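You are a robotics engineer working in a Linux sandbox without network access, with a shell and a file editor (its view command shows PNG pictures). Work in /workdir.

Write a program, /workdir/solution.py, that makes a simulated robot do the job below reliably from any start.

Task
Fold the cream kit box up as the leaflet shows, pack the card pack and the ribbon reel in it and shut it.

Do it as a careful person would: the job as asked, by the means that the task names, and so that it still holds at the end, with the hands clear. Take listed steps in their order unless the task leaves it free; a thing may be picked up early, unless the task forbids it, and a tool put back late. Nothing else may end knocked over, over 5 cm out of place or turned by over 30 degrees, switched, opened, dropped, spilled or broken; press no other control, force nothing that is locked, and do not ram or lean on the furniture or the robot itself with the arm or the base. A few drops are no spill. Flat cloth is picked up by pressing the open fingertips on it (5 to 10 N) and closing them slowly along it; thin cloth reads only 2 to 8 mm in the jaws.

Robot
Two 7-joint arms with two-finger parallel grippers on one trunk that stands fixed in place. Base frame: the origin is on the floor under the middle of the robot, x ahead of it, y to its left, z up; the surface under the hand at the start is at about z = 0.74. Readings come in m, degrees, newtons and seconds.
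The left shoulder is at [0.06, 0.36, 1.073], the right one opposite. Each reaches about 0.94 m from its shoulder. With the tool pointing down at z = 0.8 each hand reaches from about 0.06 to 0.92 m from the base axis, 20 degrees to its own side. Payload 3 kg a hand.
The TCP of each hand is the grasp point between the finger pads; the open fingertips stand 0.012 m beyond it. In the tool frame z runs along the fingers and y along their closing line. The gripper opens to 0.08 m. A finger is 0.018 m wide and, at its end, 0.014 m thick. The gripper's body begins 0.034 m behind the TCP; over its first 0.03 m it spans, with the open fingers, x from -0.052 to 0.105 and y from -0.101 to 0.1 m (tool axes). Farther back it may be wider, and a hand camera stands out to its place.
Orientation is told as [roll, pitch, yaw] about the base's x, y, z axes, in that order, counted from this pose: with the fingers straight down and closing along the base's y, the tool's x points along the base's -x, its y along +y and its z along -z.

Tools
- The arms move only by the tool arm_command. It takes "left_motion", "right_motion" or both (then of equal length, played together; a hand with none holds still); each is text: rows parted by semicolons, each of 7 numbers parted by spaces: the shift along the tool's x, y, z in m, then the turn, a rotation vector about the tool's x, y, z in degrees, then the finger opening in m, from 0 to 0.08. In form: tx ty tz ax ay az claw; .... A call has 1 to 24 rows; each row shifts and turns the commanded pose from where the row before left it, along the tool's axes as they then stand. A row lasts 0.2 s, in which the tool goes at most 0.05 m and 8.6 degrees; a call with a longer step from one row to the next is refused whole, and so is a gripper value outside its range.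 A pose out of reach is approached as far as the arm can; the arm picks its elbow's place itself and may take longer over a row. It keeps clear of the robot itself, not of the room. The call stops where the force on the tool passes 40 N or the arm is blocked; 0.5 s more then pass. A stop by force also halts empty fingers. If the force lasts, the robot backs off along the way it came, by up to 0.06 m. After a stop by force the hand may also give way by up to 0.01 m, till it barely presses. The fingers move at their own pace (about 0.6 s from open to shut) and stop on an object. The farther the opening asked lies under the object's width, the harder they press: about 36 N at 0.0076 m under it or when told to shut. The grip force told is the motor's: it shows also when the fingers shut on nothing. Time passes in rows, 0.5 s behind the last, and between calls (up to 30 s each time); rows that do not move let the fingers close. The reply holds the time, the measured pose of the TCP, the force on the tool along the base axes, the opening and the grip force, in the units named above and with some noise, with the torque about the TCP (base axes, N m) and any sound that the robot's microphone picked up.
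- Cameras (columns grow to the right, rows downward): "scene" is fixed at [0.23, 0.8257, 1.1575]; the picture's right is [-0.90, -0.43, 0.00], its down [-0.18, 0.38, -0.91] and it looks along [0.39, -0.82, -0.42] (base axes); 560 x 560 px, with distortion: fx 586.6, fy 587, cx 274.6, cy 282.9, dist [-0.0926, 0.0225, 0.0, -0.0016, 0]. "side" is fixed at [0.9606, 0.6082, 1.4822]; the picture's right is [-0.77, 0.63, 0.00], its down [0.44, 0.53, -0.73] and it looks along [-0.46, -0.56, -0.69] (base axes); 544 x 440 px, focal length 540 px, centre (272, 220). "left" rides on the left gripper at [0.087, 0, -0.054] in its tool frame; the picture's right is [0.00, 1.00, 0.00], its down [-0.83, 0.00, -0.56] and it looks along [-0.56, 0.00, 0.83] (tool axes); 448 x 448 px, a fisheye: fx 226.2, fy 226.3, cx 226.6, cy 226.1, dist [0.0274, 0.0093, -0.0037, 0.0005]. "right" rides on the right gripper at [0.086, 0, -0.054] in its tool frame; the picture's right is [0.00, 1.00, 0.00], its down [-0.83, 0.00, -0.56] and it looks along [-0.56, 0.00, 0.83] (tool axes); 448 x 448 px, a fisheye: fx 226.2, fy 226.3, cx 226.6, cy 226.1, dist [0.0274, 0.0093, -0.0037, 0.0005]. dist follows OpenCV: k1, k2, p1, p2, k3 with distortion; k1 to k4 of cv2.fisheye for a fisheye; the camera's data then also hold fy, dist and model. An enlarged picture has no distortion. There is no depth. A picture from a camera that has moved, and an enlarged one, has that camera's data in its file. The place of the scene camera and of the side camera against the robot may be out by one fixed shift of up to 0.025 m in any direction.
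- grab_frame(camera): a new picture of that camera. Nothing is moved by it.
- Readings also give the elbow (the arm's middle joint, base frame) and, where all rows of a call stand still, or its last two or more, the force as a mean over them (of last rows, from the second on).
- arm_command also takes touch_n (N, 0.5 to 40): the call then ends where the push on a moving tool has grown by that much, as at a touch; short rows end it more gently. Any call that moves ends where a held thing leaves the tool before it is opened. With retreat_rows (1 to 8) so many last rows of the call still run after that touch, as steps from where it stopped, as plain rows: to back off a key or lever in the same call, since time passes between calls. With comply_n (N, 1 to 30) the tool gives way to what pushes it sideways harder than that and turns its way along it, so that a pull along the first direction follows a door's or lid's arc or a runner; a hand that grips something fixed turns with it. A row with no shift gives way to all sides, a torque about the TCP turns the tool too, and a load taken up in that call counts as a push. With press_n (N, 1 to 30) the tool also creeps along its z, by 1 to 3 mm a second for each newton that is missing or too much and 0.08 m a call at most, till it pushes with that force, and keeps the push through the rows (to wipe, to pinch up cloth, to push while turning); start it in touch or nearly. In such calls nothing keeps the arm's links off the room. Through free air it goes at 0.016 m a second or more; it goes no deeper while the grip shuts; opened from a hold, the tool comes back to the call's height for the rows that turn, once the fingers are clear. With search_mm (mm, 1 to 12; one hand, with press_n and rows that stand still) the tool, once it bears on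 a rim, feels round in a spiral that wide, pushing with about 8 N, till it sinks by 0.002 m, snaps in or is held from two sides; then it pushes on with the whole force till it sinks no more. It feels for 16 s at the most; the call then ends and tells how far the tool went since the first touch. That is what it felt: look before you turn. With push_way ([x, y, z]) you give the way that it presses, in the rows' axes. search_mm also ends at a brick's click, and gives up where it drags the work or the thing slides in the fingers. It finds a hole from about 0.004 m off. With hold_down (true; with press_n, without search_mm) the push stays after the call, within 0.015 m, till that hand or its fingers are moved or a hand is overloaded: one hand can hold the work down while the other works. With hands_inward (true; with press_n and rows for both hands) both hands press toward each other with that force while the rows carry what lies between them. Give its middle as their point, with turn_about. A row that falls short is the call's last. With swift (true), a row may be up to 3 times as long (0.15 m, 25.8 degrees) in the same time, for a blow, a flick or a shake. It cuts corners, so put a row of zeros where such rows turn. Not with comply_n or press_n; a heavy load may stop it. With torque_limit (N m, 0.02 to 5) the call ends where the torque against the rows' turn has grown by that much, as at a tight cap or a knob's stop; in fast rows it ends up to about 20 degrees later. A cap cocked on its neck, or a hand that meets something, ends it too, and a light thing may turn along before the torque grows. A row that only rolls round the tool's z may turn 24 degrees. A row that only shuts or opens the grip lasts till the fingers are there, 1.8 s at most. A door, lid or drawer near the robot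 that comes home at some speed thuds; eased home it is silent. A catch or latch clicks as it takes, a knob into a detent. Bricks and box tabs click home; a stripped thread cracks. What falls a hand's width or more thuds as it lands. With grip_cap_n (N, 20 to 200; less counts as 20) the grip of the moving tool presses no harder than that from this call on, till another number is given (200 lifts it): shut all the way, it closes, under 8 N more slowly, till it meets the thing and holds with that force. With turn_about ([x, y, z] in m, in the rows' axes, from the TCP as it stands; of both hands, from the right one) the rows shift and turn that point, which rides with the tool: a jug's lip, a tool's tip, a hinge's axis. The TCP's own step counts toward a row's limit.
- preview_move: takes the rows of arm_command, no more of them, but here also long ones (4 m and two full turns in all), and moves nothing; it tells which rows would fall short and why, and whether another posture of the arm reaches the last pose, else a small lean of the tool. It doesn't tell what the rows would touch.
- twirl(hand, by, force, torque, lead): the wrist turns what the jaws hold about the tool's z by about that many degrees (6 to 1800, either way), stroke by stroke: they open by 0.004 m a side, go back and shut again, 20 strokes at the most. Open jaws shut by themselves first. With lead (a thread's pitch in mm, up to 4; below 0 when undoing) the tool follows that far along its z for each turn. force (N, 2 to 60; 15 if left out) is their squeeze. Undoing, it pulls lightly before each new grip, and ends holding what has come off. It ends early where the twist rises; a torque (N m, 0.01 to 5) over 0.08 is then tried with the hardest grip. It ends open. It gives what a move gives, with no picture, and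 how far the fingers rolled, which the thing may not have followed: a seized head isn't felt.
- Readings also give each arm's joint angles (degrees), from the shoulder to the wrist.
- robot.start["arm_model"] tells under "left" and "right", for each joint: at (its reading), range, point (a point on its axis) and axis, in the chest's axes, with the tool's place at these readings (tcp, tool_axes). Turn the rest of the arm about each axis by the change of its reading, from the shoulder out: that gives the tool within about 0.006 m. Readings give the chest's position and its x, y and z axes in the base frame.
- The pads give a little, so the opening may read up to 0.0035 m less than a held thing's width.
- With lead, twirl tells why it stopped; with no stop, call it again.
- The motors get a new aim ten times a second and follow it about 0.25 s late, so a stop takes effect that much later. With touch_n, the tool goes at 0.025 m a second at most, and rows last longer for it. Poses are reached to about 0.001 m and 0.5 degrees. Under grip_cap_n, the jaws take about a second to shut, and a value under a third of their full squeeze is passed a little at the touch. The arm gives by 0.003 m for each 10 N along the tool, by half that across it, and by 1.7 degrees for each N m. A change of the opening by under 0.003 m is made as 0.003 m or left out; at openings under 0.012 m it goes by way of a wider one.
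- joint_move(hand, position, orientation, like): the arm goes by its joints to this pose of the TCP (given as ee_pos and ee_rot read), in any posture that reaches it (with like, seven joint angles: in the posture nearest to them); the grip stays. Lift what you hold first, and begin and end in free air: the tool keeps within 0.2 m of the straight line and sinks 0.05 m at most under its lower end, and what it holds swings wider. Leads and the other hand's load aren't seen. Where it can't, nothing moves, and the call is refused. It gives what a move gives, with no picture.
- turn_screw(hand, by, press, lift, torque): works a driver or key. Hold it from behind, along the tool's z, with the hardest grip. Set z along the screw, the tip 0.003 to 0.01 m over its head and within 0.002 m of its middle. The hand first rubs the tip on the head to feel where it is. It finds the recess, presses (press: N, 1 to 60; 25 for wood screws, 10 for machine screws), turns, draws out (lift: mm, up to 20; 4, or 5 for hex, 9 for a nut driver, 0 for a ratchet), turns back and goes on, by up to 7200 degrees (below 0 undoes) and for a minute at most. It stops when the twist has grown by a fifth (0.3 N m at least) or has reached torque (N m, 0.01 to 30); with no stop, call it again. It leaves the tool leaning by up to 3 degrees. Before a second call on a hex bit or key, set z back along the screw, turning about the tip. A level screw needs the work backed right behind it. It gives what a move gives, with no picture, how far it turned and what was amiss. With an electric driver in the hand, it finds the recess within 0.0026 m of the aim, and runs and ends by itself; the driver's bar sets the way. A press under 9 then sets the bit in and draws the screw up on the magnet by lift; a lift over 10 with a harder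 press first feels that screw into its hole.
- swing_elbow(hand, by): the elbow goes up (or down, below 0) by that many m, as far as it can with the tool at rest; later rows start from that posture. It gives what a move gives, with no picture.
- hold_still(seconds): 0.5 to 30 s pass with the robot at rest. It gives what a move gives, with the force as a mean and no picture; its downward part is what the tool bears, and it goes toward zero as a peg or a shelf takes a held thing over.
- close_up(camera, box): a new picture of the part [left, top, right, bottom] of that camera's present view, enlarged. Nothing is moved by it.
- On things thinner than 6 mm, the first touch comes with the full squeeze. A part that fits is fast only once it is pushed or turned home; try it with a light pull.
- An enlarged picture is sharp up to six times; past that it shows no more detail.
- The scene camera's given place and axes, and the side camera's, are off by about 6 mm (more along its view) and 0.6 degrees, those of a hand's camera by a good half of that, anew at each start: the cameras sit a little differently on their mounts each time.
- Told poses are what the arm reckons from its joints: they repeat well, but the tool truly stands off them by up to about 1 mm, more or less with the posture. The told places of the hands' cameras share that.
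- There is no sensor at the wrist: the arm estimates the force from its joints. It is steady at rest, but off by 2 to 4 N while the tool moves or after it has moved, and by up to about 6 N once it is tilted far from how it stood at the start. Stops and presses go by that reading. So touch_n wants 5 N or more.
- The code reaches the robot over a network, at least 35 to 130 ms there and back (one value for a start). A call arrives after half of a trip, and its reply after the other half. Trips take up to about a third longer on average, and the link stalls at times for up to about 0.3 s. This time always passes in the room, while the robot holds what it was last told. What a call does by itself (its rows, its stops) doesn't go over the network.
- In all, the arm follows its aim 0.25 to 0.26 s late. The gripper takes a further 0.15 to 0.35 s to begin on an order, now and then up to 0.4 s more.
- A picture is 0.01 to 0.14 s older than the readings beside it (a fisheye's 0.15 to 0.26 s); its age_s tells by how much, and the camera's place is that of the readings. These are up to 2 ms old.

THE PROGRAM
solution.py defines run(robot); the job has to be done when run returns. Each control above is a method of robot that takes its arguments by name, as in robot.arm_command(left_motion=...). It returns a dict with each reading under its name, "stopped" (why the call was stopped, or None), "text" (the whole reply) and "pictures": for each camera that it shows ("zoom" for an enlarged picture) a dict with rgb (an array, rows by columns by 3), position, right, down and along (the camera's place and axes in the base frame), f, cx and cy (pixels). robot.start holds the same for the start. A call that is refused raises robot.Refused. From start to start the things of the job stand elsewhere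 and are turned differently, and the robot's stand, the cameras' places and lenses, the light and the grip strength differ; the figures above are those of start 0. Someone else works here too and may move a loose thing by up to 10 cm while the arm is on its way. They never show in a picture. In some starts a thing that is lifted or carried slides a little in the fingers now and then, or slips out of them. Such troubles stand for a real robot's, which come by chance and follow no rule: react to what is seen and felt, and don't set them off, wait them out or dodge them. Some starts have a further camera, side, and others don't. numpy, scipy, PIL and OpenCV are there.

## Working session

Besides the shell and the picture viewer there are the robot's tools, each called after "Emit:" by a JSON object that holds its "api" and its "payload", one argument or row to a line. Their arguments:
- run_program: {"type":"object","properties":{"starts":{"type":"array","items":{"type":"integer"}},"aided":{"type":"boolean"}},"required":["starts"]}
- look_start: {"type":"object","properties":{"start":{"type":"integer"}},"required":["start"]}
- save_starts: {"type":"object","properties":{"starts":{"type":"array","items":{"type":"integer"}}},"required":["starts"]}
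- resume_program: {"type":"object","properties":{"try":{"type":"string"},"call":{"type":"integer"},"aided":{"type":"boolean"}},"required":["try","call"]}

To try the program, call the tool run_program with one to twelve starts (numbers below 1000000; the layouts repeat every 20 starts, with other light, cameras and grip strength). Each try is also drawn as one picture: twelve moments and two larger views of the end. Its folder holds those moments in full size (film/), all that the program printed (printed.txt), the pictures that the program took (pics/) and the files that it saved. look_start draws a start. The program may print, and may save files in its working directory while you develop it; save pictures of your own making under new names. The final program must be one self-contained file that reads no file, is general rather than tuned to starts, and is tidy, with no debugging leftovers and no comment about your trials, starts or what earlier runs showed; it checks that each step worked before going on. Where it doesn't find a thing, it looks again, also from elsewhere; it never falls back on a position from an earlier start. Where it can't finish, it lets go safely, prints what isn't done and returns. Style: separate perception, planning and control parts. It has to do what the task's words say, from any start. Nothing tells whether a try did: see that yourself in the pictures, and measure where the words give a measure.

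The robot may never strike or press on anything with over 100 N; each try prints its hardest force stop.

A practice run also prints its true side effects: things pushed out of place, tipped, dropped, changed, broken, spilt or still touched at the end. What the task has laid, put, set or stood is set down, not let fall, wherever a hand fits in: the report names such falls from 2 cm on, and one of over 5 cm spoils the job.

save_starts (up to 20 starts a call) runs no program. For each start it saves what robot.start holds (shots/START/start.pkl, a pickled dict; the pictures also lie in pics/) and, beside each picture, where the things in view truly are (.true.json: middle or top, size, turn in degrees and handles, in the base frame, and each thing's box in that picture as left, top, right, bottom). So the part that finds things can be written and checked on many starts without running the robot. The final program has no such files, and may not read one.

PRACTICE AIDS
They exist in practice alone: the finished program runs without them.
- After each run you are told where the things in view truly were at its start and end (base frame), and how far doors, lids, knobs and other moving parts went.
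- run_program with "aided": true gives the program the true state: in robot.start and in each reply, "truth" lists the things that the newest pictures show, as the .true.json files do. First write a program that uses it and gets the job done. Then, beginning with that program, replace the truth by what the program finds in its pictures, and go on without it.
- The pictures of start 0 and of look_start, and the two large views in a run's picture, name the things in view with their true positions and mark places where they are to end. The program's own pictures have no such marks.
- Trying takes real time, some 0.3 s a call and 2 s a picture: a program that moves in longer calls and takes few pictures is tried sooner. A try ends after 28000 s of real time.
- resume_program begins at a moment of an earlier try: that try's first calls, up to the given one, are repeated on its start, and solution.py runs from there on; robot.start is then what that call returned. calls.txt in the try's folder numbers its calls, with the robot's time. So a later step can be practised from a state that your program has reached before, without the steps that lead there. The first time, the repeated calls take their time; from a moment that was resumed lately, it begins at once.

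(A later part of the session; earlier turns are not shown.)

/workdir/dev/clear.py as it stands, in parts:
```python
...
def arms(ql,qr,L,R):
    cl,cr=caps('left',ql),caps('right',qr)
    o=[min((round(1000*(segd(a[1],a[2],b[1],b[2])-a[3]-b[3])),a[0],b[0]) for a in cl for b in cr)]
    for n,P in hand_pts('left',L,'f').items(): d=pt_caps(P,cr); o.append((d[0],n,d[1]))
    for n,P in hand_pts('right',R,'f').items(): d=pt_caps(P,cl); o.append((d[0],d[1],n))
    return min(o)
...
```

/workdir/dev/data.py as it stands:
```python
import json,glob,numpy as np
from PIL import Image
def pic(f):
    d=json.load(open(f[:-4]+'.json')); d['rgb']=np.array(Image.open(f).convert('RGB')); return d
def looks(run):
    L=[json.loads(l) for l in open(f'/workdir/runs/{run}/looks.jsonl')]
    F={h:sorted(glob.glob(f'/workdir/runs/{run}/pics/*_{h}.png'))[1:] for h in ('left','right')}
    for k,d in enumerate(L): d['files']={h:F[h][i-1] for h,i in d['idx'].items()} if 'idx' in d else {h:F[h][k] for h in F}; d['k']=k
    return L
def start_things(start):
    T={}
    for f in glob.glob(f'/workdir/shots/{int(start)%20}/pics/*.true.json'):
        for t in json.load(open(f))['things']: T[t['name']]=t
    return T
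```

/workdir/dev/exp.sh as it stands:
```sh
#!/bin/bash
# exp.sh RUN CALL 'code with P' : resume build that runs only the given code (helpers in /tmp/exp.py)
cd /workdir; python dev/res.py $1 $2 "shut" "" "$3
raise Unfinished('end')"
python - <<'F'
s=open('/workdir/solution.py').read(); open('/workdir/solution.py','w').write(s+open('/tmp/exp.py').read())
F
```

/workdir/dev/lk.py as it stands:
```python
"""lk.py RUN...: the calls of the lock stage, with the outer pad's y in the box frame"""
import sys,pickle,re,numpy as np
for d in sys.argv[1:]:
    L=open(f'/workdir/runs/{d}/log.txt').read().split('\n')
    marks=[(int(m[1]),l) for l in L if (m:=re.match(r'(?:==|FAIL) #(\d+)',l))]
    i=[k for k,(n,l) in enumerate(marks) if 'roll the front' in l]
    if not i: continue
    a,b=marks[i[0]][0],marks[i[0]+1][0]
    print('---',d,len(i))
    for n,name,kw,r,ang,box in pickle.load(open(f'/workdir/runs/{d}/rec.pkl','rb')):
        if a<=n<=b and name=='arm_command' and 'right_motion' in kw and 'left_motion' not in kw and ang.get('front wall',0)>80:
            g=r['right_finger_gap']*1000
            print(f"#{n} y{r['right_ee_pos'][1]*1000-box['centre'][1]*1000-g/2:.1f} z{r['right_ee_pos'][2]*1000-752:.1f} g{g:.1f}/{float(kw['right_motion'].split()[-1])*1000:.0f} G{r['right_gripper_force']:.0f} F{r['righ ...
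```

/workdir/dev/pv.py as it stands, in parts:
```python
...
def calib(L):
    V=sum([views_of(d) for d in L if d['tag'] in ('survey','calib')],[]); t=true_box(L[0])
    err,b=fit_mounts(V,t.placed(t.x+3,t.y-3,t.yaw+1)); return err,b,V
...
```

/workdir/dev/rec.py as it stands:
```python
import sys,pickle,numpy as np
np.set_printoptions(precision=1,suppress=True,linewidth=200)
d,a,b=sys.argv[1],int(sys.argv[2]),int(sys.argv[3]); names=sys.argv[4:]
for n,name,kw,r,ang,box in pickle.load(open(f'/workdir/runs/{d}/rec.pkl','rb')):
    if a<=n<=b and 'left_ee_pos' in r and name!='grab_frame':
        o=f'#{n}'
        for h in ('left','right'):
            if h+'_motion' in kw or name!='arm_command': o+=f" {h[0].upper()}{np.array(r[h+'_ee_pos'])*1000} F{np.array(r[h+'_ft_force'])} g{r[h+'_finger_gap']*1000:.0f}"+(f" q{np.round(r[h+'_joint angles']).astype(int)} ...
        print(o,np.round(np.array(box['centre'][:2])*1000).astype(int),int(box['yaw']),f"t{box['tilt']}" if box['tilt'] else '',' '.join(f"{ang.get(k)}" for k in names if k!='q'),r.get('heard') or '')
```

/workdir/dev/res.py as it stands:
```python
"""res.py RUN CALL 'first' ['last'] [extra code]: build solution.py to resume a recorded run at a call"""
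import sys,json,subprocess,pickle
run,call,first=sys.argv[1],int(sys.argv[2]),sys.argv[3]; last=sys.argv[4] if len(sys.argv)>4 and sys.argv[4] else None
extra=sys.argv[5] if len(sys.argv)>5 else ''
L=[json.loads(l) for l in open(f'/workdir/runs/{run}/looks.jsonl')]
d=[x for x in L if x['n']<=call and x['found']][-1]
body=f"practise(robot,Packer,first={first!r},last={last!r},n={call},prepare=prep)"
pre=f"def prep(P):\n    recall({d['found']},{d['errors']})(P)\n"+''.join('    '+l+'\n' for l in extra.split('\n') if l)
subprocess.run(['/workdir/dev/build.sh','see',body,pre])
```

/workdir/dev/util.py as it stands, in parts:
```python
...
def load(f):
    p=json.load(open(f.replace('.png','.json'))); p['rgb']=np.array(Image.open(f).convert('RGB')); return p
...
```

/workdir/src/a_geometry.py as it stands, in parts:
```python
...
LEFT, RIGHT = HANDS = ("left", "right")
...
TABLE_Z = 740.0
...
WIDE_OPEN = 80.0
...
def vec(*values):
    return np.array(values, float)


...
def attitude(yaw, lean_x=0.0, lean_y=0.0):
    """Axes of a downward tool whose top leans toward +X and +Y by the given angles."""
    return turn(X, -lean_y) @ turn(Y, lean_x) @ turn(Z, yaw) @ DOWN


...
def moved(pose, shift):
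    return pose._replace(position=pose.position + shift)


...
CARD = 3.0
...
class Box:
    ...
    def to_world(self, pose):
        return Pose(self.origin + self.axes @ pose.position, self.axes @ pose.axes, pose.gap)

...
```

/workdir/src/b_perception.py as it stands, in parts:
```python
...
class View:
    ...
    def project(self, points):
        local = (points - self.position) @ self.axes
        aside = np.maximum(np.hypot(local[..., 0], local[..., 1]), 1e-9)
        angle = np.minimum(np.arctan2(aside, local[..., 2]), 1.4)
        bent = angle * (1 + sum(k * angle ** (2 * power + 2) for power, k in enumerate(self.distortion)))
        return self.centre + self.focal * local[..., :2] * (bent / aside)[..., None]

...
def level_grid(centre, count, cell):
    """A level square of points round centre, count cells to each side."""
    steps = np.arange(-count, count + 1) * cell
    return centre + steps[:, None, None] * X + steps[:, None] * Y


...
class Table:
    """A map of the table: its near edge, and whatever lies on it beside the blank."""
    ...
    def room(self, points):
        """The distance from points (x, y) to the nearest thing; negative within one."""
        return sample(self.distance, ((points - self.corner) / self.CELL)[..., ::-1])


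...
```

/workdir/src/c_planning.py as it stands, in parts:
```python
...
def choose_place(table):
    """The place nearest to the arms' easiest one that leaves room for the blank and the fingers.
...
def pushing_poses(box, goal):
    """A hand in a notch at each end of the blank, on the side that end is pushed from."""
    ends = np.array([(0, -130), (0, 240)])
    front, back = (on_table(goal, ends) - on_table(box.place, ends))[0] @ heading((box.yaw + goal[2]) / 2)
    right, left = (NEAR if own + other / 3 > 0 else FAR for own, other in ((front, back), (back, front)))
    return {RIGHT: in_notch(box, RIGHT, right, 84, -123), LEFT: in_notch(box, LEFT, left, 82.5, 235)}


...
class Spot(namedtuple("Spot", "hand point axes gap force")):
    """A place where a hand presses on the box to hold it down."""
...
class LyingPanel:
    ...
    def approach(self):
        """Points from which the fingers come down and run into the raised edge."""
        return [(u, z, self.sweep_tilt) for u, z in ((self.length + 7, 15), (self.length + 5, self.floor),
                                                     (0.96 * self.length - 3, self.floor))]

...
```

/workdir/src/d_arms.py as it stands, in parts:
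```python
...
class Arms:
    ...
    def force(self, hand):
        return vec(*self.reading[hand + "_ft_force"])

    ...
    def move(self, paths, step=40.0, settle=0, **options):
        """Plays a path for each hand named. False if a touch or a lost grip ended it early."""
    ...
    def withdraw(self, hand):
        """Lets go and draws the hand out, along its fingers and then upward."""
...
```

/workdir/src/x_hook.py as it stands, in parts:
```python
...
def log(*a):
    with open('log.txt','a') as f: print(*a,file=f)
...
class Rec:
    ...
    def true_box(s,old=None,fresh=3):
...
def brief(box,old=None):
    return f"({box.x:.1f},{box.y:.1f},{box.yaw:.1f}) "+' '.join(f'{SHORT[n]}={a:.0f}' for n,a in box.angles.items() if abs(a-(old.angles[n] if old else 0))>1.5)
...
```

```bash
cd /workdir; python - <<'F'
import pickle
for n,name,kw,r,ang,box in pickle.load(open('runs/095_start18/rec.pkl','rb')):
    if n in (22,23,38,39,55): print(n,{k:(v if 'motion' not in k else len(v.split(';'))) for k,v in kw.items()},r['stopped'],r['left_ee_pos'],r['left_ee_rot'],r['right_ee_pos'],r['right_ee_rot'],r['left_ft_force'],r['right_ft_force'],r['left_joint angles'],r['right_joint angles'])
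F
python - <<'F'
import json
L=[json.loads(l) for l in open('/workdir/runs/095_start18/looks.jsonl')]
print(L[0]['things'])
F
python dev/lk.py 068_start11 084_start8 095_start19 | grep -v "g8\.\|g9\." | cut -c1-80 | head -70
```

```text
22 {'left_motion': 2, 'right_motion': 2} None [0.7584, 0.2806, 0.7834] [4.5, -18.1, -28.9] [0.5796, -0.062, 0.7837] [-4.2, -17.9, -26.1] [-1.4, -2.1, 0.3] [-1.1, -0.4, -0.3] [11.0, 45.6, -3.7, 102.5, 18.5, 14.1, -36.5] [55.9, 37.6, -23.7, 118.7, -10.0, 22.1, 73.2]
23 {'left_motion': 5, 'right_motion': 5, 'touch_n': 8} stopped in row 5 (left hand): the force on the tool changed by as much as was asked; the commanded pose now lies on the row's line, as far along as the tool got [0.761, 0.2806, 0.7694] [4.3, -18.0, -28.8] [0.5839, -0.0651, 0.7669] [-4.2, -18.0, -26.1] [-0.2, -1.7, 0.7] [-0.3, -1.0, 1.3] [10.5, 47.8, -3.1, 100.9, 18.4, 13.7, -36.5] [54.8, 40.1, -23.0, 117.5, -9.5, 20.6, 73.0]
38 {'left_motion': 2, 'right_motion': 2} None [0.7571, 0.2806, 0.7828] [4.1, -17.8, -29.0] [0.5787, -0.0619, 0.7834] [-4.2, -17.7, -26.8] [-0.1, -2.7, 0.7] [-0.6, -1.3, -0.2] [9.5, 45.4, -2.3, 102.7, 16.3, 14.3, -35.3] [54.0, 37.1, -21.9, 118.6, -12.3, 22.6, 75.4]
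39 {'left_motion': 5, 'right_motion': 5, 'touch_n': 8} stopped in row 5 (left hand): the force on the tool changed by as much as was asked; the commanded pose now lies on the row's line, as far along as the tool got [0.761, 0.2793, 0.7689] [4.2, -17.8, -29.0] [0.5828, -0.0648, 0.7665] [-4.3, -17.7, -26.3] [-1.2, -1.3, 2.7] [-1.4, -0.9, 0.0] [9.3, 47.8, -2.0, 100.8, 16.1, 13.8, -35.2] [53.0, 39.7, -21.3, 117.4, -12.0, 21.1, 74.8]
55 {'left_motion': 5, 'right_motion': 5, 'touch_n': 8} stopped in row 5 (left hand): the force on the tool changed by as much as was asked; the commanded pose now lies on the row's line, as far along as the tool got [0.7613, 0.2806, 0.7678] [4.4, -18.1, -29.0] [0.5836, -0.0651, 0.7628] [-4.1, -18.2, -26.0] [-0.7, -1.2, 1.6] [-0.6, -0.7, -0.2] [9.2, 47.9, -1.9, 100.9, 15.7, 13.2, -34.9] [53.2, 40.3, -21.6, 117.4, -12.7, 20.1, 75.4]
{'card pack': {'name': 'card pack', 'centre': [0.659, -0.216, 0.756], 'size': [0.055, 0.09, 0.016], 'yaw': 98.0, 'tilt': 0, 'foot_top_z': [0.748, 0.764], 'n': 3}, 'ribbon reel': {'name': 'ribbon reel', 'centre': [0.529, -0.226, 0.756], 'size': [0.052, 0.052, 0.016], 'yaw': 95.0, 'tilt': 0, 'foot_top_z': [0.748, 0.764], 'n': 3}, 'goods board': {'name': 'goods board', 'centre': [0.589, -0.222, 0.744], 'size': [0.12, 0.3, 0.008], 'yaw': 95.0, 'tilt': 0, 'foot_top_z': [0.74, 0.748], 'n': 3}, 'leaflet': None}
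--- 068_start11 1
#236 y-79.7 z61.7 g44.0/44 G1 F-2,2 87 70 17 
#237 y-77.0 z20.5 g44.2/44 G0 F0,4 90 98 44 
#238 y-71.3 z20.4 g34.6/34 G1 F-0,4 90 97 49 
#239 y-69.0 z19.1 g22.9/24 G3 F-3,1 89 97 62 
#240 y-68.6 z21.4 g20.2/17 G17 F0,1 89 91 72 
#241 y-68.1 z21.5 g16.4/12 G20 F0,6 89 80 88 
#244 y-69.9 z21.8 g12.2/12 G0 F-2,-0 90 75 104 
#245 y-71.7 z15.7 g12.5/12 G1 F0,2 90 79 101 
#246 y-71.6 z14.4 g12.6/12 G1 F2,3 90 80 100 
#247 y-71.5 z12.4 g12.6/12 G1 F1,3 90 81 100 click, click
#248 y-69.9 z18.3 g12.4/14 G1 F-1,0 90 80 99 
#249 y-104.0 z19.2 g80.0/80 G0 F-3,0 90 80 99 
#250 y-80.1 z18.3 g80.0/80 G0 F-4,-1 90 80 99 
#251 y-79.7 z103.9 g80.0/80 G0 F-2,-0 90 80 99 
--- 084_start8 1
#256 y-80.0 z61.0 g43.9/44 G0 F-2,3 88 72 16 
#257 y-76.8 z20.0 g44.2/44 G1 F1,3 90 98 46 
#258 y-70.8 z19.9 g34.5/34 G1 F3,2 90 98 50 
#259 y-67.8 z19.0 g24.1/24 G2 F3,1 90 98 60 
#260 y-68.0 z20.6 g19.4/17 G16 F2,1 89 88 76 
#261 y-68.0 z21.3 g15.9/12 G22 F4,3 89 78 91 
#268 y-71.6 z17.5 g14.3/14 G0 F-1,-0 90 81 98 
#269 y-103.4 z17.7 g79.8/80 G0 F-2,-0 90 81 98 
#270 y-80.1 z17.4 g79.8/80 G0 F-2,-2 90 81 98 
#271 y-79.4 z27.2 g79.8/80 G0 F-1,-1 90 81 98 
#272 y-80.2 z103.6 g79.8/80 G0 F0,-1 90 81 98 
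--- 095_start19 1
#233 y-78.1 z61.5 g43.2/44 G0 F-0,4 90 34 56 
#234 y-74.7 z33.7 g43.5/44 G0 F1,2 90 75 56 
#235 y-69.5 z32.8 g34.2/34 G2 F0,4 88 78 58 
#236 y-69.5 z29.8 g29.4/28 G2 F1,1 88 85 60 
#237 y-68.0 z29.0 g28.2/28 G3 F-1,4 90 85 60 
#238 y-69.0 z26.0 g23.7/22 G1 F5,-0 89 93 62 
#239 y-67.5 z25.4 g21.3/22 G3 F1,2 90 94 64 
#240 y-68.0 z24.8 g18.6/15 G18 F2,10 89 89 73 
#241 y-67.7 z24.9 g17.1/13 G21 F2,14 90 82 82 
#242 y-67.8 z24.8 g17.1/12 G21 F2,14 90 82 82 
#243 y-67.5 z25.1 g14.7/7 G36 F6,14 90 76 92 
#245 y-67.6 z25.0 g10.8/7 G24 F2,22 90 69 107 
#251 y-71.5 z17.0 g14.4/14 G0 F2,-1 90 80 99 
#252 y-103.1 z17.9 g79.8/80 G0 F0,-1 90 80 99 
#253 y-79.7 z17.5 g79.8/80 G0 F2,-0 90 80 99 
#254 y-79.4 z102.8 g79.8/80 G0 F1,-1 90 80 99 
```

View /workdir/runs/095_start18/film/02_27s.png

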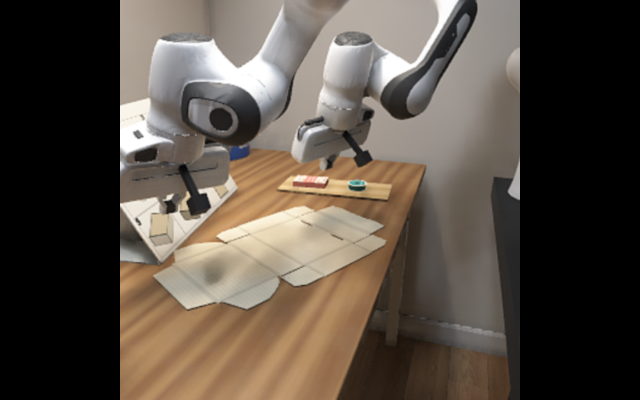

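```bash
cd /workdir; ls runs/095_start18/pics | head -30 | tr '\n' ' '; cat dev/pv.py; cat runs/095_start18/printed.txt | head -20 | cut -c1-300
```

```text
000_left.json 000_left.png 000_right.json 000_right.png 000_scene.json 000_scene.png 000_side.json 000_side.png 002_left.json 002_left.png 003_right.json 003_right.png 006_left.json 006_left.png 007_right.json 007_right.png 009_left.json 009_left.png 010_right.json 010_right.png 019_left.json 019_left.png 020_right.json 020_right.png 024_left.json 024_left.png 025_right.json 025_right.png 039_left.json 039_left.png import sys,time; sys.path.insert(0,'/workdir/dev')
for f in ('a_geometry','b_perception','c_planning'): exec(compile(open(f'/workdir/src/{f}.py').read(),f,'exec'))
from data import *; from mont import mont
np.set_printoptions(precision=2,suppress=True,linewidth=200)
SHORT={n:''.join(w[0] for w in n.split()) for n in CREASES}; SHORT.update({'front wall':'FW','wall top':'WT','inner wall':'IW','back wall':'BW','lid':'L','flap':'F'})
def views_of(d,err=None):
    if err is None and 'errors' in d: err={h:np.array(e) for h,e in d['errors'].items()}
    poses={h:Pose(np.array(v[0]),np.array(v[1]),v[2]) for h,v in d['hands'].items()}
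    return [View(h,pic(d['files'][h]),poses,err[h] if err else np.zeros(6)) for h in d['files']]
def true_box(d): return Box(*d['box'],d['angles'])
def calib(L):
    V=sum([views_of(d) for d in L if d['tag'] in ('survey','calib')],[]); t=true_box(L[0])
    err,b=fit_mounts(V,t.placed(t.x+3,t.y-3,t.yaw+1)); return err,b,V
def overlay(v,box,z=2,reach=2.5):
    im=cv2.resize(np.clip(v.rgb,0,255).astype(np.uint8),None,fx=z,fy=z,interpolation=cv2.INTER_CUBIC); e=Edges(v,box).match(reach)
    s=e.strengths*np.exp(-(e.offsets/2.2)**2)
    for p,q in zip(e.pixels,s): cv2.circle(im,tuple(int(a) for a in ((p+.5)*z-.5)*8),10,(0,160,0) if q>.5 else (0,0,255) if q>.2 else (255,0,0),-1,cv2.LINE_AA,3)
    return im
```

View /workdir/runs/095_start18/film.png

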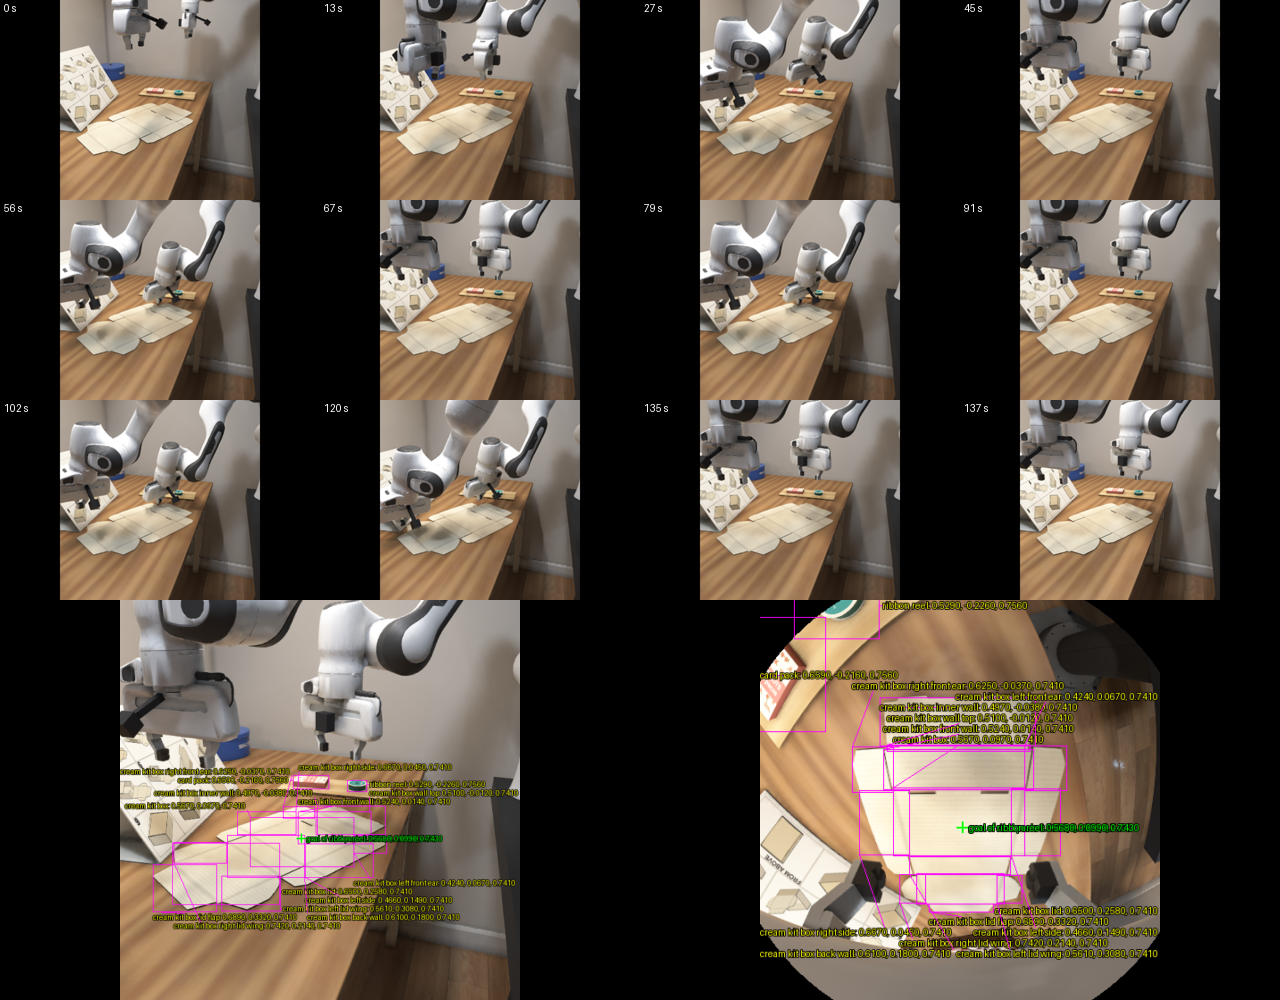

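```bash
cd /workdir; sed -n '/class Table/,/^def \|^class /p' src/b_perception.py | head -120; grep -n "^def \|^class \|    def " src/b_perception.py; cat dev/data.py | head -40
```

```text
class Table:
    """A map of the table: its near edge, and whatever lies on it beside the blank."""

    CELL = 3.0

    def __init__(self, views, box):
        grid = level_grid(vec(560, 60, TABLE_Z), 150, self.CELL)
        self.corner = grid[0, 0, :2]
        x, y = grid[:, 0, 0], grid[0, :, 1]
        beside = distance_to(panel_at(((grid - box.origin) @ box.axes)[..., :2]) >= 0, self.CELL)
        colours = np.array([view.colours(grid) for view in views])
        colours[..., beside < 9] = np.nan
        colours -= np.ma.median(np.ma.masked_invalid(colours[..., beside < 60]), axis=2).filled(0)[..., None, None]

        shade = np.clip(colours[:, 0][..., np.abs(y - box.y) < 300], -1, 0)
        steps = mean_of_seen(shade[:, 2:] - shade[:, :-2], (0, 2))
        self.near_edge = x[1 + np.argmax(steps * (x[1:-1] < box.x))]

        red, green, _ = mean_of_seen(colours, 0)
        paleness = cv2.GaussianBlur(1.15 * green - red, (0, 0), 0.8)
        on_top = (grid[..., 0] > self.near_edge + 9) & (beside >= 9)
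        wood = on_top & (beside < 120) & (np.abs(paleness) < 0.1)
        terms = np.concatenate([grid[..., :2], np.ones(beside.shape + (1,))], axis=-1)
        paleness -= terms @ np.linalg.lstsq(terms[wood], paleness[wood], rcond=None)[0]
        taken = np.uint8(on_top & ((paleness > 0.1) | (paleness < -0.2)))
        taken = cv2.morphologyEx(taken, cv2.MORPH_OPEN, np.ones((3, 3)))
        _, blobs, stats, _ = cv2.connectedComponentsWithStats(taken)
        taken &= stats[blobs, cv2.CC_STAT_AREA] > 120
        taken = cv2.morphologyEx(taken, cv2.MORPH_CLOSE, np.ones((21, 21))) > 0
        self.distance = np.minimum(distance_to(taken, self.CELL), 100) - distance_to(~taken, self.CELL)

    def room(self, points):
        """The distance from points (x, y) to the nearest thing; negative within one."""
        return sample(self.distance, ((points - self.corner) / self.CELL)[..., ::-1])


Goods = namedtuple("Goods", "width tint mark")
Thing = namedtuple("Thing", "top yaw misfit")

# Each is known by the mark in the middle of its top: a pink band, a teal disc.
GOODS = {PACK: Goods(55.0, vec(1, -2, 1), vec(28, 54)), REEL: Goods(52.0, vec(-1, 1, 0) / 2.5, vec(44, 44))}
GOODS_HEIGHT = 16.0
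BOARD = 8.0


def find_marks(view, name, around, reach):
9:def hand_blocks(gap):
16:def crosses(origin, points, low, high):
24:def sample(image, pixels):
32:class View:
35:    def __init__(self, hand, picture, poses, error):
45:    def mount(self, error):
50:    def project(self, points):
57:    def sees(self, points):
68:    def colours(self, points):
74:def level_grid(centre, count, cell):
91:def panel_labels():
102:def panel_at(points):
107:def border_samples(spacing=7.0):
124:def stacked_frames(box):
129:def carried(axes, vectors):
133:def first_hits(axes, shifts, origin, points):
143:class Edges:
150:    def __init__(self, view, box):
180:    def match(self, reach):
185:        def profile(start):
201:    def misses(self, axes, shifts):
208:def support(views, box):
214:def merit(views, box):
218:def borne_out(views, box, least):
224:def refine(views, box, reaches, creases=()):
226:    def varied(change):
230:    def residuals(change):
243:def scan_crease(views, box, name):
249:def measure(views, box, usual):
260:def search(views, box, reach, turns):
284:def fit_mounts(views, box):
286:    def apply(values):
292:    def residuals(values):
308:def mean_of_seen(values, axis):
312:def distance_to(mask, cell):
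316:class Table:
321:    def __init__(self, views, box):
347:    def room(self, points):
361:def find_marks(view, name, around, reach):
386:class Eyes:
389:    def __init__(self, robot, arms):
394:    def views(self, hands=HANDS):
400:    def find_blank(self):
405:    def add_views(self):
408:    def calibrate(self, box):
416:    def map_table(self, box):
419:    def follow(self, box, usual, holder):
427:    def find_box(self, box, usual):
437:    def find_thing(self, name, around, reach):
import json,glob,numpy as np
from PIL import Image
def pic(f):
    d=json.load(open(f[:-4]+'.json')); d['rgb']=np.array(Image.open(f).convert('RGB')); return d
def looks(run):
    L=[json.loads(l) for l in open(f'/workdir/runs/{run}/looks.jsonl')]
    F={h:sorted(glob.glob(f'/workdir/runs/{run}/pics/*_{h}.png'))[1:] for h in ('left','right')}
    for k,d in enumerate(L): d['files']={h:F[h][i-1] for h,i in d['idx'].items()} if 'idx' in d else {h:F[h][k] for h in F}; d['k']=k
    return L
def start_things(start):
    T={}
    for f in glob.glob(f'/workdir/shots/{int(start)%20}/pics/*.true.json'):
        for t in json.load(open(f))['things']: T[t['name']]=t
    return T
```

```bash
cd /workdir; cat > dev/top.py <<'F'
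exec(open('/workdir/dev/pv.py').read())
run=sys.argv[1]
L=looks(run); err,b,V=calib(L); t=Table(V,b)
grid=level_grid(vec(620,130,TABLE_Z),300,1.0)
ims=[]
for v in (V[0],V[2],V[4]):
    p=v.project(grid.reshape(-1,3)); p=p[0] if isinstance(p,tuple) else p
    im=cv2.remap(np.clip(v.rgb,0,255).astype(np.uint8),p.reshape(601,601,2).astype(np.float32),None,cv2.INTER_LINEAR)
    r=t.room(grid[...,:2]); im[np.abs(r)<0.6]=(255,0,255)
    goal=choose_place(t)
    for h,pose in pushing_poses(b,goal).items():
        w=b.to_world(pose)
        for loc,c in (((-9,-14,12),(255,0,0)),((9,-14,12),(255,0,0)),((9,14,12),(255,0,0)),((-9,14,12),(255,0,0)),((-32,100,-34),(0,0,255)),((32,100,-34),(0,0,255)),((32,-100,-34),(0,0,255)),((-32,-100,-34),(0,0,255))):
            q=w.position+w.axes@vec(*loc); cv2.circle(im,(int(q[1]-130+300),int(q[0]-620+300)),3,c,-1)
    ims.append(im[::-1,::-1])
Image.fromarray(np.hstack(ims)).resize((1500,500)).save('/tmp/top.png')
F
python dev/top.py 095_start18; sed -n 1,75p src/b_perception.py
```

```text
# ======================================================================================
# Perception: the hand cameras' pictures
# ======================================================================================

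FIELD_OF_VIEW = 60.0


def hand_blocks(gap):
    """Low and high corners of blocks that enclose a gripper, in its tool frame."""
    fingers = [((-half_x, side * (gap / 2 + out) - half_y, -40), (half_x, side * (gap / 2 + out) + half_y, end))
               for side in (-1, 1) for half_x, out, half_y, end in ((12, 8, 11, 14), (14, 17, 20, -8))]
    return np.array(fingers + [((-56, -105, -250), (25, 105, -31))], float)


def crosses(origin, points, low, high):
    """Whether the line from origin to each point passes through an axis-aligned block."""
    way = points - origin + 1e-9
    first, second = (low - origin) / way, (high - origin) / way
    enter, leave = np.minimum(first, second).max(axis=-1), np.maximum(first, second).min(axis=-1)
    return np.maximum(enter, 0) < np.minimum(leave, 1)


def sample(image, pixels):
    """The image's values at pixel positions of any shape."""
    flat = pixels.reshape(-1, 2).astype(np.float32)
    rows = np.pad(flat, ((0, 256 - len(flat) % 256), (0, 0))).reshape(-1, 256, 2)
    values = cv2.remap(image, rows, None, cv2.INTER_LINEAR, borderMode=cv2.BORDER_REPLICATE)
    return values.reshape(-1, *image.shape[2:])[:len(flat)].reshape(pixels.shape[:-1] + image.shape[2:])


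class View:
    """One picture of a hand camera, with both hands' poses when it was taken."""

    def __init__(self, hand, picture, poses, error):
        self.hand, self.poses, self.trust = hand, poses, 1.0
        self.told_position = 1000 * vec(*picture["position"])
        self.told_axes = np.array([picture[key] for key in ("right", "down", "along")], float).T
        self.focal, self.centre = vec(picture["f"], picture["fy"]), vec(picture["cx"], picture["cy"])
        self.distortion = picture["dist"]
        self.rgb = cv2.GaussianBlur(np.asarray(picture["rgb"], np.float32), (0, 0), 0.6)
        self.blue = np.ascontiguousarray(self.rgb[..., 2])
        self.mount(error)

    def mount(self, error):
        """Corrects the camera's told place by a shift and a turn along its own axes."""
        self.position = self.told_position + self.told_axes @ error[:3]
        self.axes = self.told_axes @ turn(error[3:], 1)

    def project(self, points):
        local = (points - self.position) @ self.axes
        aside = np.maximum(np.hypot(local[..., 0], local[..., 1]), 1e-9)
        angle = np.minimum(np.arctan2(aside, local[..., 2]), 1.4)
        bent = angle * (1 + sum(k * angle ** (2 * power + 2) for power, k in enumerate(self.distortion)))
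        return self.centre + self.focal * local[..., :2] * (bent / aside)[..., None]

    def sees(self, points):
        """Whether points lie within the picture and clear of both hands."""
        pixels = self.project(points)
        seen = unit(points - self.position) @ self.axes[:, 2] > heading(FIELD_OF_VIEW)[0]
        seen &= np.all((pixels > 6) & (pixels < vec(*self.blue.shape[::-1]) - 7), axis=-1)
        for position, axes, gap in self.poses.values():
            origin, local = (self.position - position) @ axes, (points - position) @ axes
            for low, high in hand_blocks(gap):
                seen &= ~crosses(origin, local, low, high)
        return seen

    def colours(self, points):
        """The logarithms of red, green and blue at points; NaN where they are out of sight."""
        return np.where(self.sees(points), np.moveaxis(np.log(sample(self.rgb, self.project(points)) + 4), -1, 0),
                        np.nan)


def level_grid(centre, count, cell):
    """A level square of points round centre, count cells to each side."""
```

View /tmp/top.png

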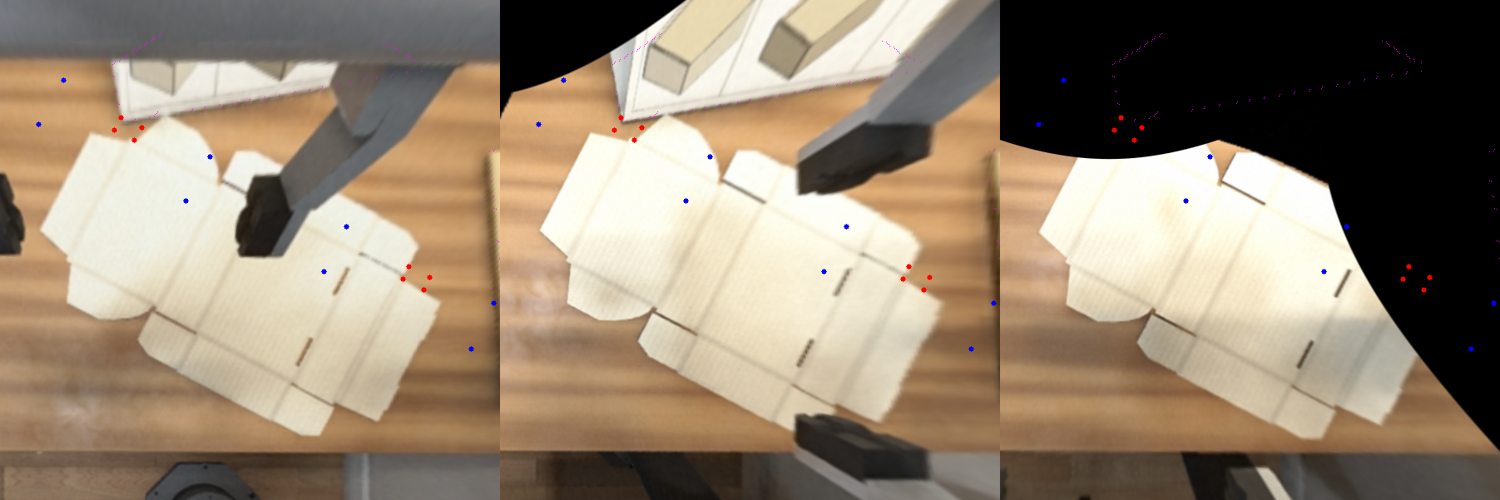

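```bash
cd /workdir; cat > /tmp/exp.py <<'F'

def drag(P,force,shift):
    spot=Spot(LEFT,(0,150,CARD),attitude(0,-10,0),WIDE_OPEN,force)
    P.approach(spot.hand, spot.pose(62), spot.pose(8))
    P.move(spot.hand, [spot.pose(2)], settle=2)
    start=P.arms.aim[LEFT]
    P.arms.move({LEFT:[moved(start,-(2+force*0.3)*Z)]},settle=2)
    s=P.arms.aim[LEFT]; log('pressed',P.arms.force(LEFT),brief(REC.true_box()))
    P.arms.move({LEFT:[moved(s,shift)]},step=4,settle=2)
    log('dragged',P.arms.force(LEFT),brief(REC.true_box()))
    P.withdraw(); log('off',brief(REC.true_box()))
F
dev/exp.sh 095_start18 17 "drag(P,5,vec(-30,0,0))
P.box=REC.true_box()
drag(P,10,vec(-30,0,0))"
```

```text
(no output)
```

Emit:
{"api": "resume_program", "payload": {
  "try": "095_start18",
  "call": 17,
  "aided": true
}}

```text
start 18: the program ran to its end; ended at 47 s after 15 calls; force stops 0; side effects: none; picture: runs/096_start18/film.png
truly, at the start (base frame, m): cream kit box middle [0.567, 0.097, 0.741], turned -27.0 degrees; card pack middle [0.659, -0.216, 0.756], turned 98.0 degrees; cream kit box inside top [0.568, 0.099, 0.743], turned -27.0 degrees; ribbon reel middle [0.529, -0.226, 0.756], turned 95.0 degrees; cream kit box back wall middle [0.61, 0.18, 0.741], turned to -0.0 degrees (shut 90.0, open 0.0); cream kit box left back ear middle [0.509, 0.231, 0.741], turned to 0.0 degrees (shut 90.0, open 0.0); cream kit box lid middle [0.65, 0.258, 0.741], turned to -0.0 degrees (shut 90.0, open 0.0); goods board middle [0.589, -0.222, 0.744], turned 95.0 degrees; cream kit box left side middle [0.466, 0.149, 0.741], turned to -0.0 degrees (shut 90.0, open 0.0); cream kit box right back ear middle [0.71, 0.127, 0.741], turned to 0.0 degrees (shut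 90.0, open 0.0); cream kit box right side middle [0.667, 0.045, 0.741], turned to -0.0 degrees (shut 90.0, open 0.0); cream kit box left lid wing middle [0.561, 0.308, 0.741], turned to 0.0 degrees (shut 90.0, open 0.0); cream kit box right lid wing middle [0.742, 0.214, 0.741], turned to 0.0 degrees (shut 90.0, open 0.0); cream kit box front wall middle [0.524, 0.014, 0.741], turned to -0.0 degrees (shut 90.0, open 0.0); cream kit box left front ear middle [0.424, 0.067, 0.741], turned to -0.0 degrees (shut 90.0, open 0.0); cream kit box wall top middle [0.51, -0.012, 0.741], turned to -0.0 degrees (shut 90.0, open 0.0)
truly, at the end (base frame, m): cream kit box middle [0.53, 0.099, 0.742], turned -25.0 degrees; card pack middle [0.659, -0.216, 0.756], turned 98.0 degrees; cream kit box inside top [0.531, 0.1, 0.743], turned -25.0 degrees; ribbon reel middle [0.529, -0.226, 0.756], turned 95.0 degrees; cream kit box lid middle [0.606, 0.263, 0.742], turned to 0.0 degrees (shut 90.0, open 0.0); cream kit box back wall middle [0.57, 0.183, 0.741], turned to -0.0 degrees (shut 90.0, open 0.0); cream kit box left lid wing middle [0.515, 0.309, 0.742], turned to 0.1 degrees (shut 90.0, open 0.0); cream kit box left back ear middle [0.467, 0.23, 0.742], turned to 0.0 degrees (shut 90.0, open 0.0); cream kit box lid flap middle [0.641, 0.339, 0.742], turned to 0.0 degrees (shut 90.0, open 0.0); cream kit box right lid wing middle [0.7, 0.223, 0.742], turned to 0.1 degrees (shut 90.0, open 0.0); cream kit box front wall middle [0.491, 0.014, 0.742], turned to 0.0 degrees (shut 90.0, open 0.0); cream kit box wall top middle [0.479, -0.013, 0.742], turned to -0.0 degrees (shut 90.0, open 0.0); cream kit box right back ear middle [0.672, 0.135, 0.742], turned to 0.0 degrees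 (shut 90.0, open 0.0); cream kit box inner wall middle [0.466, -0.04, 0.741], turned to -0.0 degrees (shut 90.0, open 0.0); cream kit box right front ear middle [0.594, -0.033, 0.742], turned to 0.0 degrees (shut 90.0, open 0.0); cream kit box left side middle [0.428, 0.146, 0.742], turned to 0.0 degrees (shut 90.0, open 0.0)
truly, parts that move: cream kit box back wall turns from 90 (shut) to 0 (open) degrees: -0 at the start, -0 to -0 on the way, -0 at the end; cream kit box left back ear turns from 90 (shut) to 0 (open) degrees: 0 at the start, 0 to 0 on the way, 0 at the end; cream kit box lid turns from 90 (shut) to 0 (open) degrees: -0 at the start, -0 to -0 on the way, 0 at the end; cream kit box left side turns from 90 (shut) to 0 (open) degrees: -0 at the start, -0 to -0 on the way, 0 at the end; cream kit box right back ear turns from 90 (shut) to 0 (open) degrees: 0 at the start, 0 to 0 on the way, 0 at the end; cream kit box right side turns from 90 (shut) to 0 (open) degrees: -0 at the start, -0 to -0 on the way, 0 at the end; cream kit box left lid wing turns from 90 (shut) to 0 (open) degrees: 0 at the start, 0 to 0.1 on the way, 0.1 at the end; cream kit box right lid wing turns from 90 (shut) to 0 (open) degrees: 0 at the start, 0 to 0.1 on the way, 0.1 at the end
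```

```bash
cd /workdir; cat runs/096_start18/log.txt | cut -c1-200; python dev/rec.py 096_start18 17 40
```

```text
pressed [-2.2 -1.6  5.8] (567.0,97.1,-27.4) 
dragged [ 1.4 -0.6  5.9] (549.6,98.1,-26.1) 
off (549.2,98.2,-26.0) 
pressed [-1.5 -1.8  5.8] (549.4,98.1,-26.1) 
dragged [ 1.4 -1.7  5.4] (530.9,98.6,-24.9) 
off (530.2,98.6,-24.9) 
FAIL #31 Unfinished('end') ['prep:1848'] 
   (530.2,98.6,-24.9)  
   [22.9, 17.0, -8.1, 137.2, 14.4, 16.6, -24.2] [40.7, 17.6, -2.4, 120.4, 1.0, 41.9, -24.7] [-1.0, -2.1, -0.4] [0.2, -0.7, -0.3]
#20 L[633.8 233.1 818.8] F[-0.1 -0.2  0.3] g80 [567  97] -27   
#21 L[634.4 231.8 763.5] F[1.  0.2 0.6] g80 [567  97] -27   
#22 L[634.3 231.9 758.2] F[-1.3 -1.7  2.3] g80 [567  97] -27   
#23 L[634.2 231.4 756.3] F[-2.2 -1.6  5.8] g80 [567  97] -27   
#24 L[604.7 232.5 756.4] F[ 1.4 -0.6  5.9] g80 [550  98] -26   
#25 L[599.1 235.  852.9] F[ 0.4 -0.8  0.5] g80 [549  98] -26   
#26 L[613.  234.2 818.3] F[-1.4 -0.6  2.8] g80 [549  98] -26   
#27 L[613. 233. 765.] F[-0.7 -0.3  0.1] g80 [549  98] -26   
#28 L[613.  233.  758.9] F[ 0.4 -1.8  2.4] g80 [549  98] -26   
#29 L[613.4 233.1 756.3] F[-1.5 -1.8  5.8] g80 [549  98] -26   
#30 L[584.4 233.6 756.5] F[ 1.4 -1.7  5.4] g80 [531  99] -25   
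#31 L[578.3 236.  852.7] F[-1.  -2.1 -0.4] g80 [530  99] -25   
```

```bash
cd /workdir; for s in 14 16; do grep -v "head pan" runs/095_start$s/log.txt | sed -n '1,/raise the edges/p' | cut -c1-150; done; python dev/rec.py 095_start16 17 34;  sed -n 386,444p src/b_perception.py
```

```text
  #3 survey (529.5,17.5,9.5)  s0.98 err[-1.7  1.4  0.2]  
  calib (532.4,16.8,9.3)  [ 1.2  0.7 -0. ]
  edge 278.0 goal [480.  90.   0.]
  #15 PARK (532.0,17.0,9.3)  s0.95 err[ 0.7  1.  -0. ]  
== #15 t=19 slide the blank within easy reach
  #36 PARK (476.7,79.7,2.9)  s0.96 err[ 1.   1.1 -0.1]  
== #36 t=52 slide the blank within easy reach
  #49 PARK (484.7,85.3,0.2)  s0.94 err[ 0.9  0.9 -0.1]  
== #49 t=69 raise the edges of the walls
  #3 survey (533.1,15.8,3.9)  s0.98 err[-3.4 -1.6 -0.1]  
  calib (537.1,16.4,4.2)  [ 0.6 -1.   0.2]
  edge 326.0 goal [485.  90.   0.]
  #15 PARK (537.1,16.2,4.2)  s0.93 err[ 0.5 -1.1  0.3]  
== #15 t=20 slide the blank within easy reach
  #31 PARK (488.8,82.6,0.1)  s0.95 err[ 0.6 -1.   0.2]  
== #31 t=46 slide the blank within easy reach
  #46 PARK (488.3,83.1,-0.0)  s0.94 err[ 0.7 -1.1  0.3]  
== #46 t=65 slide the blank within easy reach
  #59 PARK (487.9,84.2,-0.0)  s0.95 err[ 0.4 -0.9  0.2]  
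== #59 t=82 raise the edges of the walls
#17 L[595.6 269.1 804.9] F[-2.7 -0.3 -1.1] g0 R[ 625.3 -113.3  805.4] F[-0.4  0.8  0.3] g0 [537  17] 4   
#20 L[603.7 270.7 783.2] F[-1.3  0.3 -0.7] g0 R[ 629.6 -114.6  782.8] F[ 1.3 -0.8  0.7] g0 [537  17] 4   
#21 L[609.5 272.7 760.3] F[-2.1  0.1 -1.7] g0 R[ 636.7 -115.2  760. ] F[0.4 0.4 2.1] g0 [537  17] 4   
#22 L[609.4 272.8 756.1] F[-1.9  0.1 -1. ] g0 R[ 636.6 -114.8  756.4] F[1.8 1.  1.4] g0 [537  17] 4   
#23 L[590.9 308.8 756.4] F[-1.8  1.  -1.2] g0 R[604.9 -80.3 756.4] F[ 0.3 -2.2  1.4] g0 [512  49] 2   
#24 L[575.5 340.  756.4] F[-1.9  0.3 -1.8] g0 R[576.8 -48.3 756. ] F[1.6 0.2 0.4] g0 [488  84] 0   
#25 L[544.8 335.1 855.1] F[-1.3  0.2 -2. ] g0 R[546.6 -42.5 854.2] F[1.7 0.2 0.6] g0 [488  84] 0   
#26 L[508.6 325.9 962.3] F[-0.5  0.  -1.5] g0 R[510.6 -28.3 912.8] F[-0.2  0.1 -0.3] g0 [488  84] 0   
#27 L[508.8 326.1 962.1] F[-1.7  0.5 -0.8] g0 R[510.2 -28.3 912.8] F[ 0.9 -0.7  0.9] g0 [488  84] 0   
#28 L[508.8 326.1 962.1] F[-1.1  1.1 -1.2] g0 R[510.4 -28.5 912.6] F[ 0.  -3.1  1.4] g0 [488  84] 0   
#29 L[485.6 320.8 961.7] F[-0.9 -0.3 -0.4] g80 R[485.2 -19.5 912.5] F[ 1.1 -1.1  1.4] g80 [488  84] 0   
#32 L[545.1 326.4 865.4] F[-1.3  1.7 -1.3] g0 R[547.7 -49.3 865. ] F[ 0.4 -0.6  0.7] g0 [488  84] 0   
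#33 L[565.5 329.8 805.2] F[-1.3  1.6 -1.7] g0 R[567.3 -52.5 805.4] F[ 0.1 -1.4  1. ] g0 [488  84] 0   
class Eyes:
    """Takes pictures with the hand cameras and tells what they show."""

    def __init__(self, robot, arms):
        self.robot, self.arms = robot, arms
        self.errors = dict.fromkeys(HANDS, np.zeros(6))
        self.survey, self.latest = [], []

    def views(self, hands=HANDS):
        poses = {hand: self.arms.pose(hand) for hand in HANDS}
        self.latest = [View(hand, self.robot.grab_frame(camera=hand)["pictures"][hand], poses, self.errors[hand])
                       for hand in hands]
        return self.latest

    def find_blank(self):
        views = self.survey = self.views()
        _, box = fit_mounts(views, max(search(views, Box(540, 90, 0), 240, 60), key=lambda trial: merit(views, trial)))
        return box if borne_out(views, box, 0.55) else None

    def add_views(self):
        self.survey = self.survey + self.views()

    def calibrate(self, box):
        """Corrects the cameras' places by the survey's views; None if these do not agree."""
        errors, box = fit_mounts(self.survey, box)
        if not all(borne_out(self.survey[first:first + 2], box, 0.7) for first in range(0, len(self.survey), 2)):
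            return None
        self.errors = errors
        return box

    def map_table(self, box):
        return Table(self.survey, box)

    def follow(self, box, usual, holder):
        """The box, if it is still about where it was. A hand that presses down carries its camera less truly."""
        views = self.views()
        for view in views:
            view.trust = 0.4 if view.hand == holder else 1.0
        box = measure(views, box, usual)
        return box if borne_out(views, box, 0.5) else None

    def find_box(self, box, usual):
        """The box, even if it has been moved."""
        views = self.views()
        trials = [measure(views, box, usual)]
        if not borne_out(views, trials[0], 0.75):
            places = search(views, box, 140, 36) + search(views, box.folded(usual), 140, 36)
            trials.append(measure(views, max(places, key=lambda trial: merit(views, trial)), usual))
        box = max(trials, key=lambda trial: merit(views, trial))
        return box if borne_out(views, box, 0.55) else None

    def find_thing(self, name, around, reach):
        """That thing, as the latest views show it with its top at the height of around."""
        marks = [mark for view in self.latest for mark in find_marks(view, name, around, reach)]
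        if not marks:
            return None
        best = min(marks, key=lambda mark: mark.misfit)
        alike = [mark.top for mark in marks if np.linalg.norm(mark.top - best.top) < 8]
        return best._replace(top=np.median(alike, axis=0))
```

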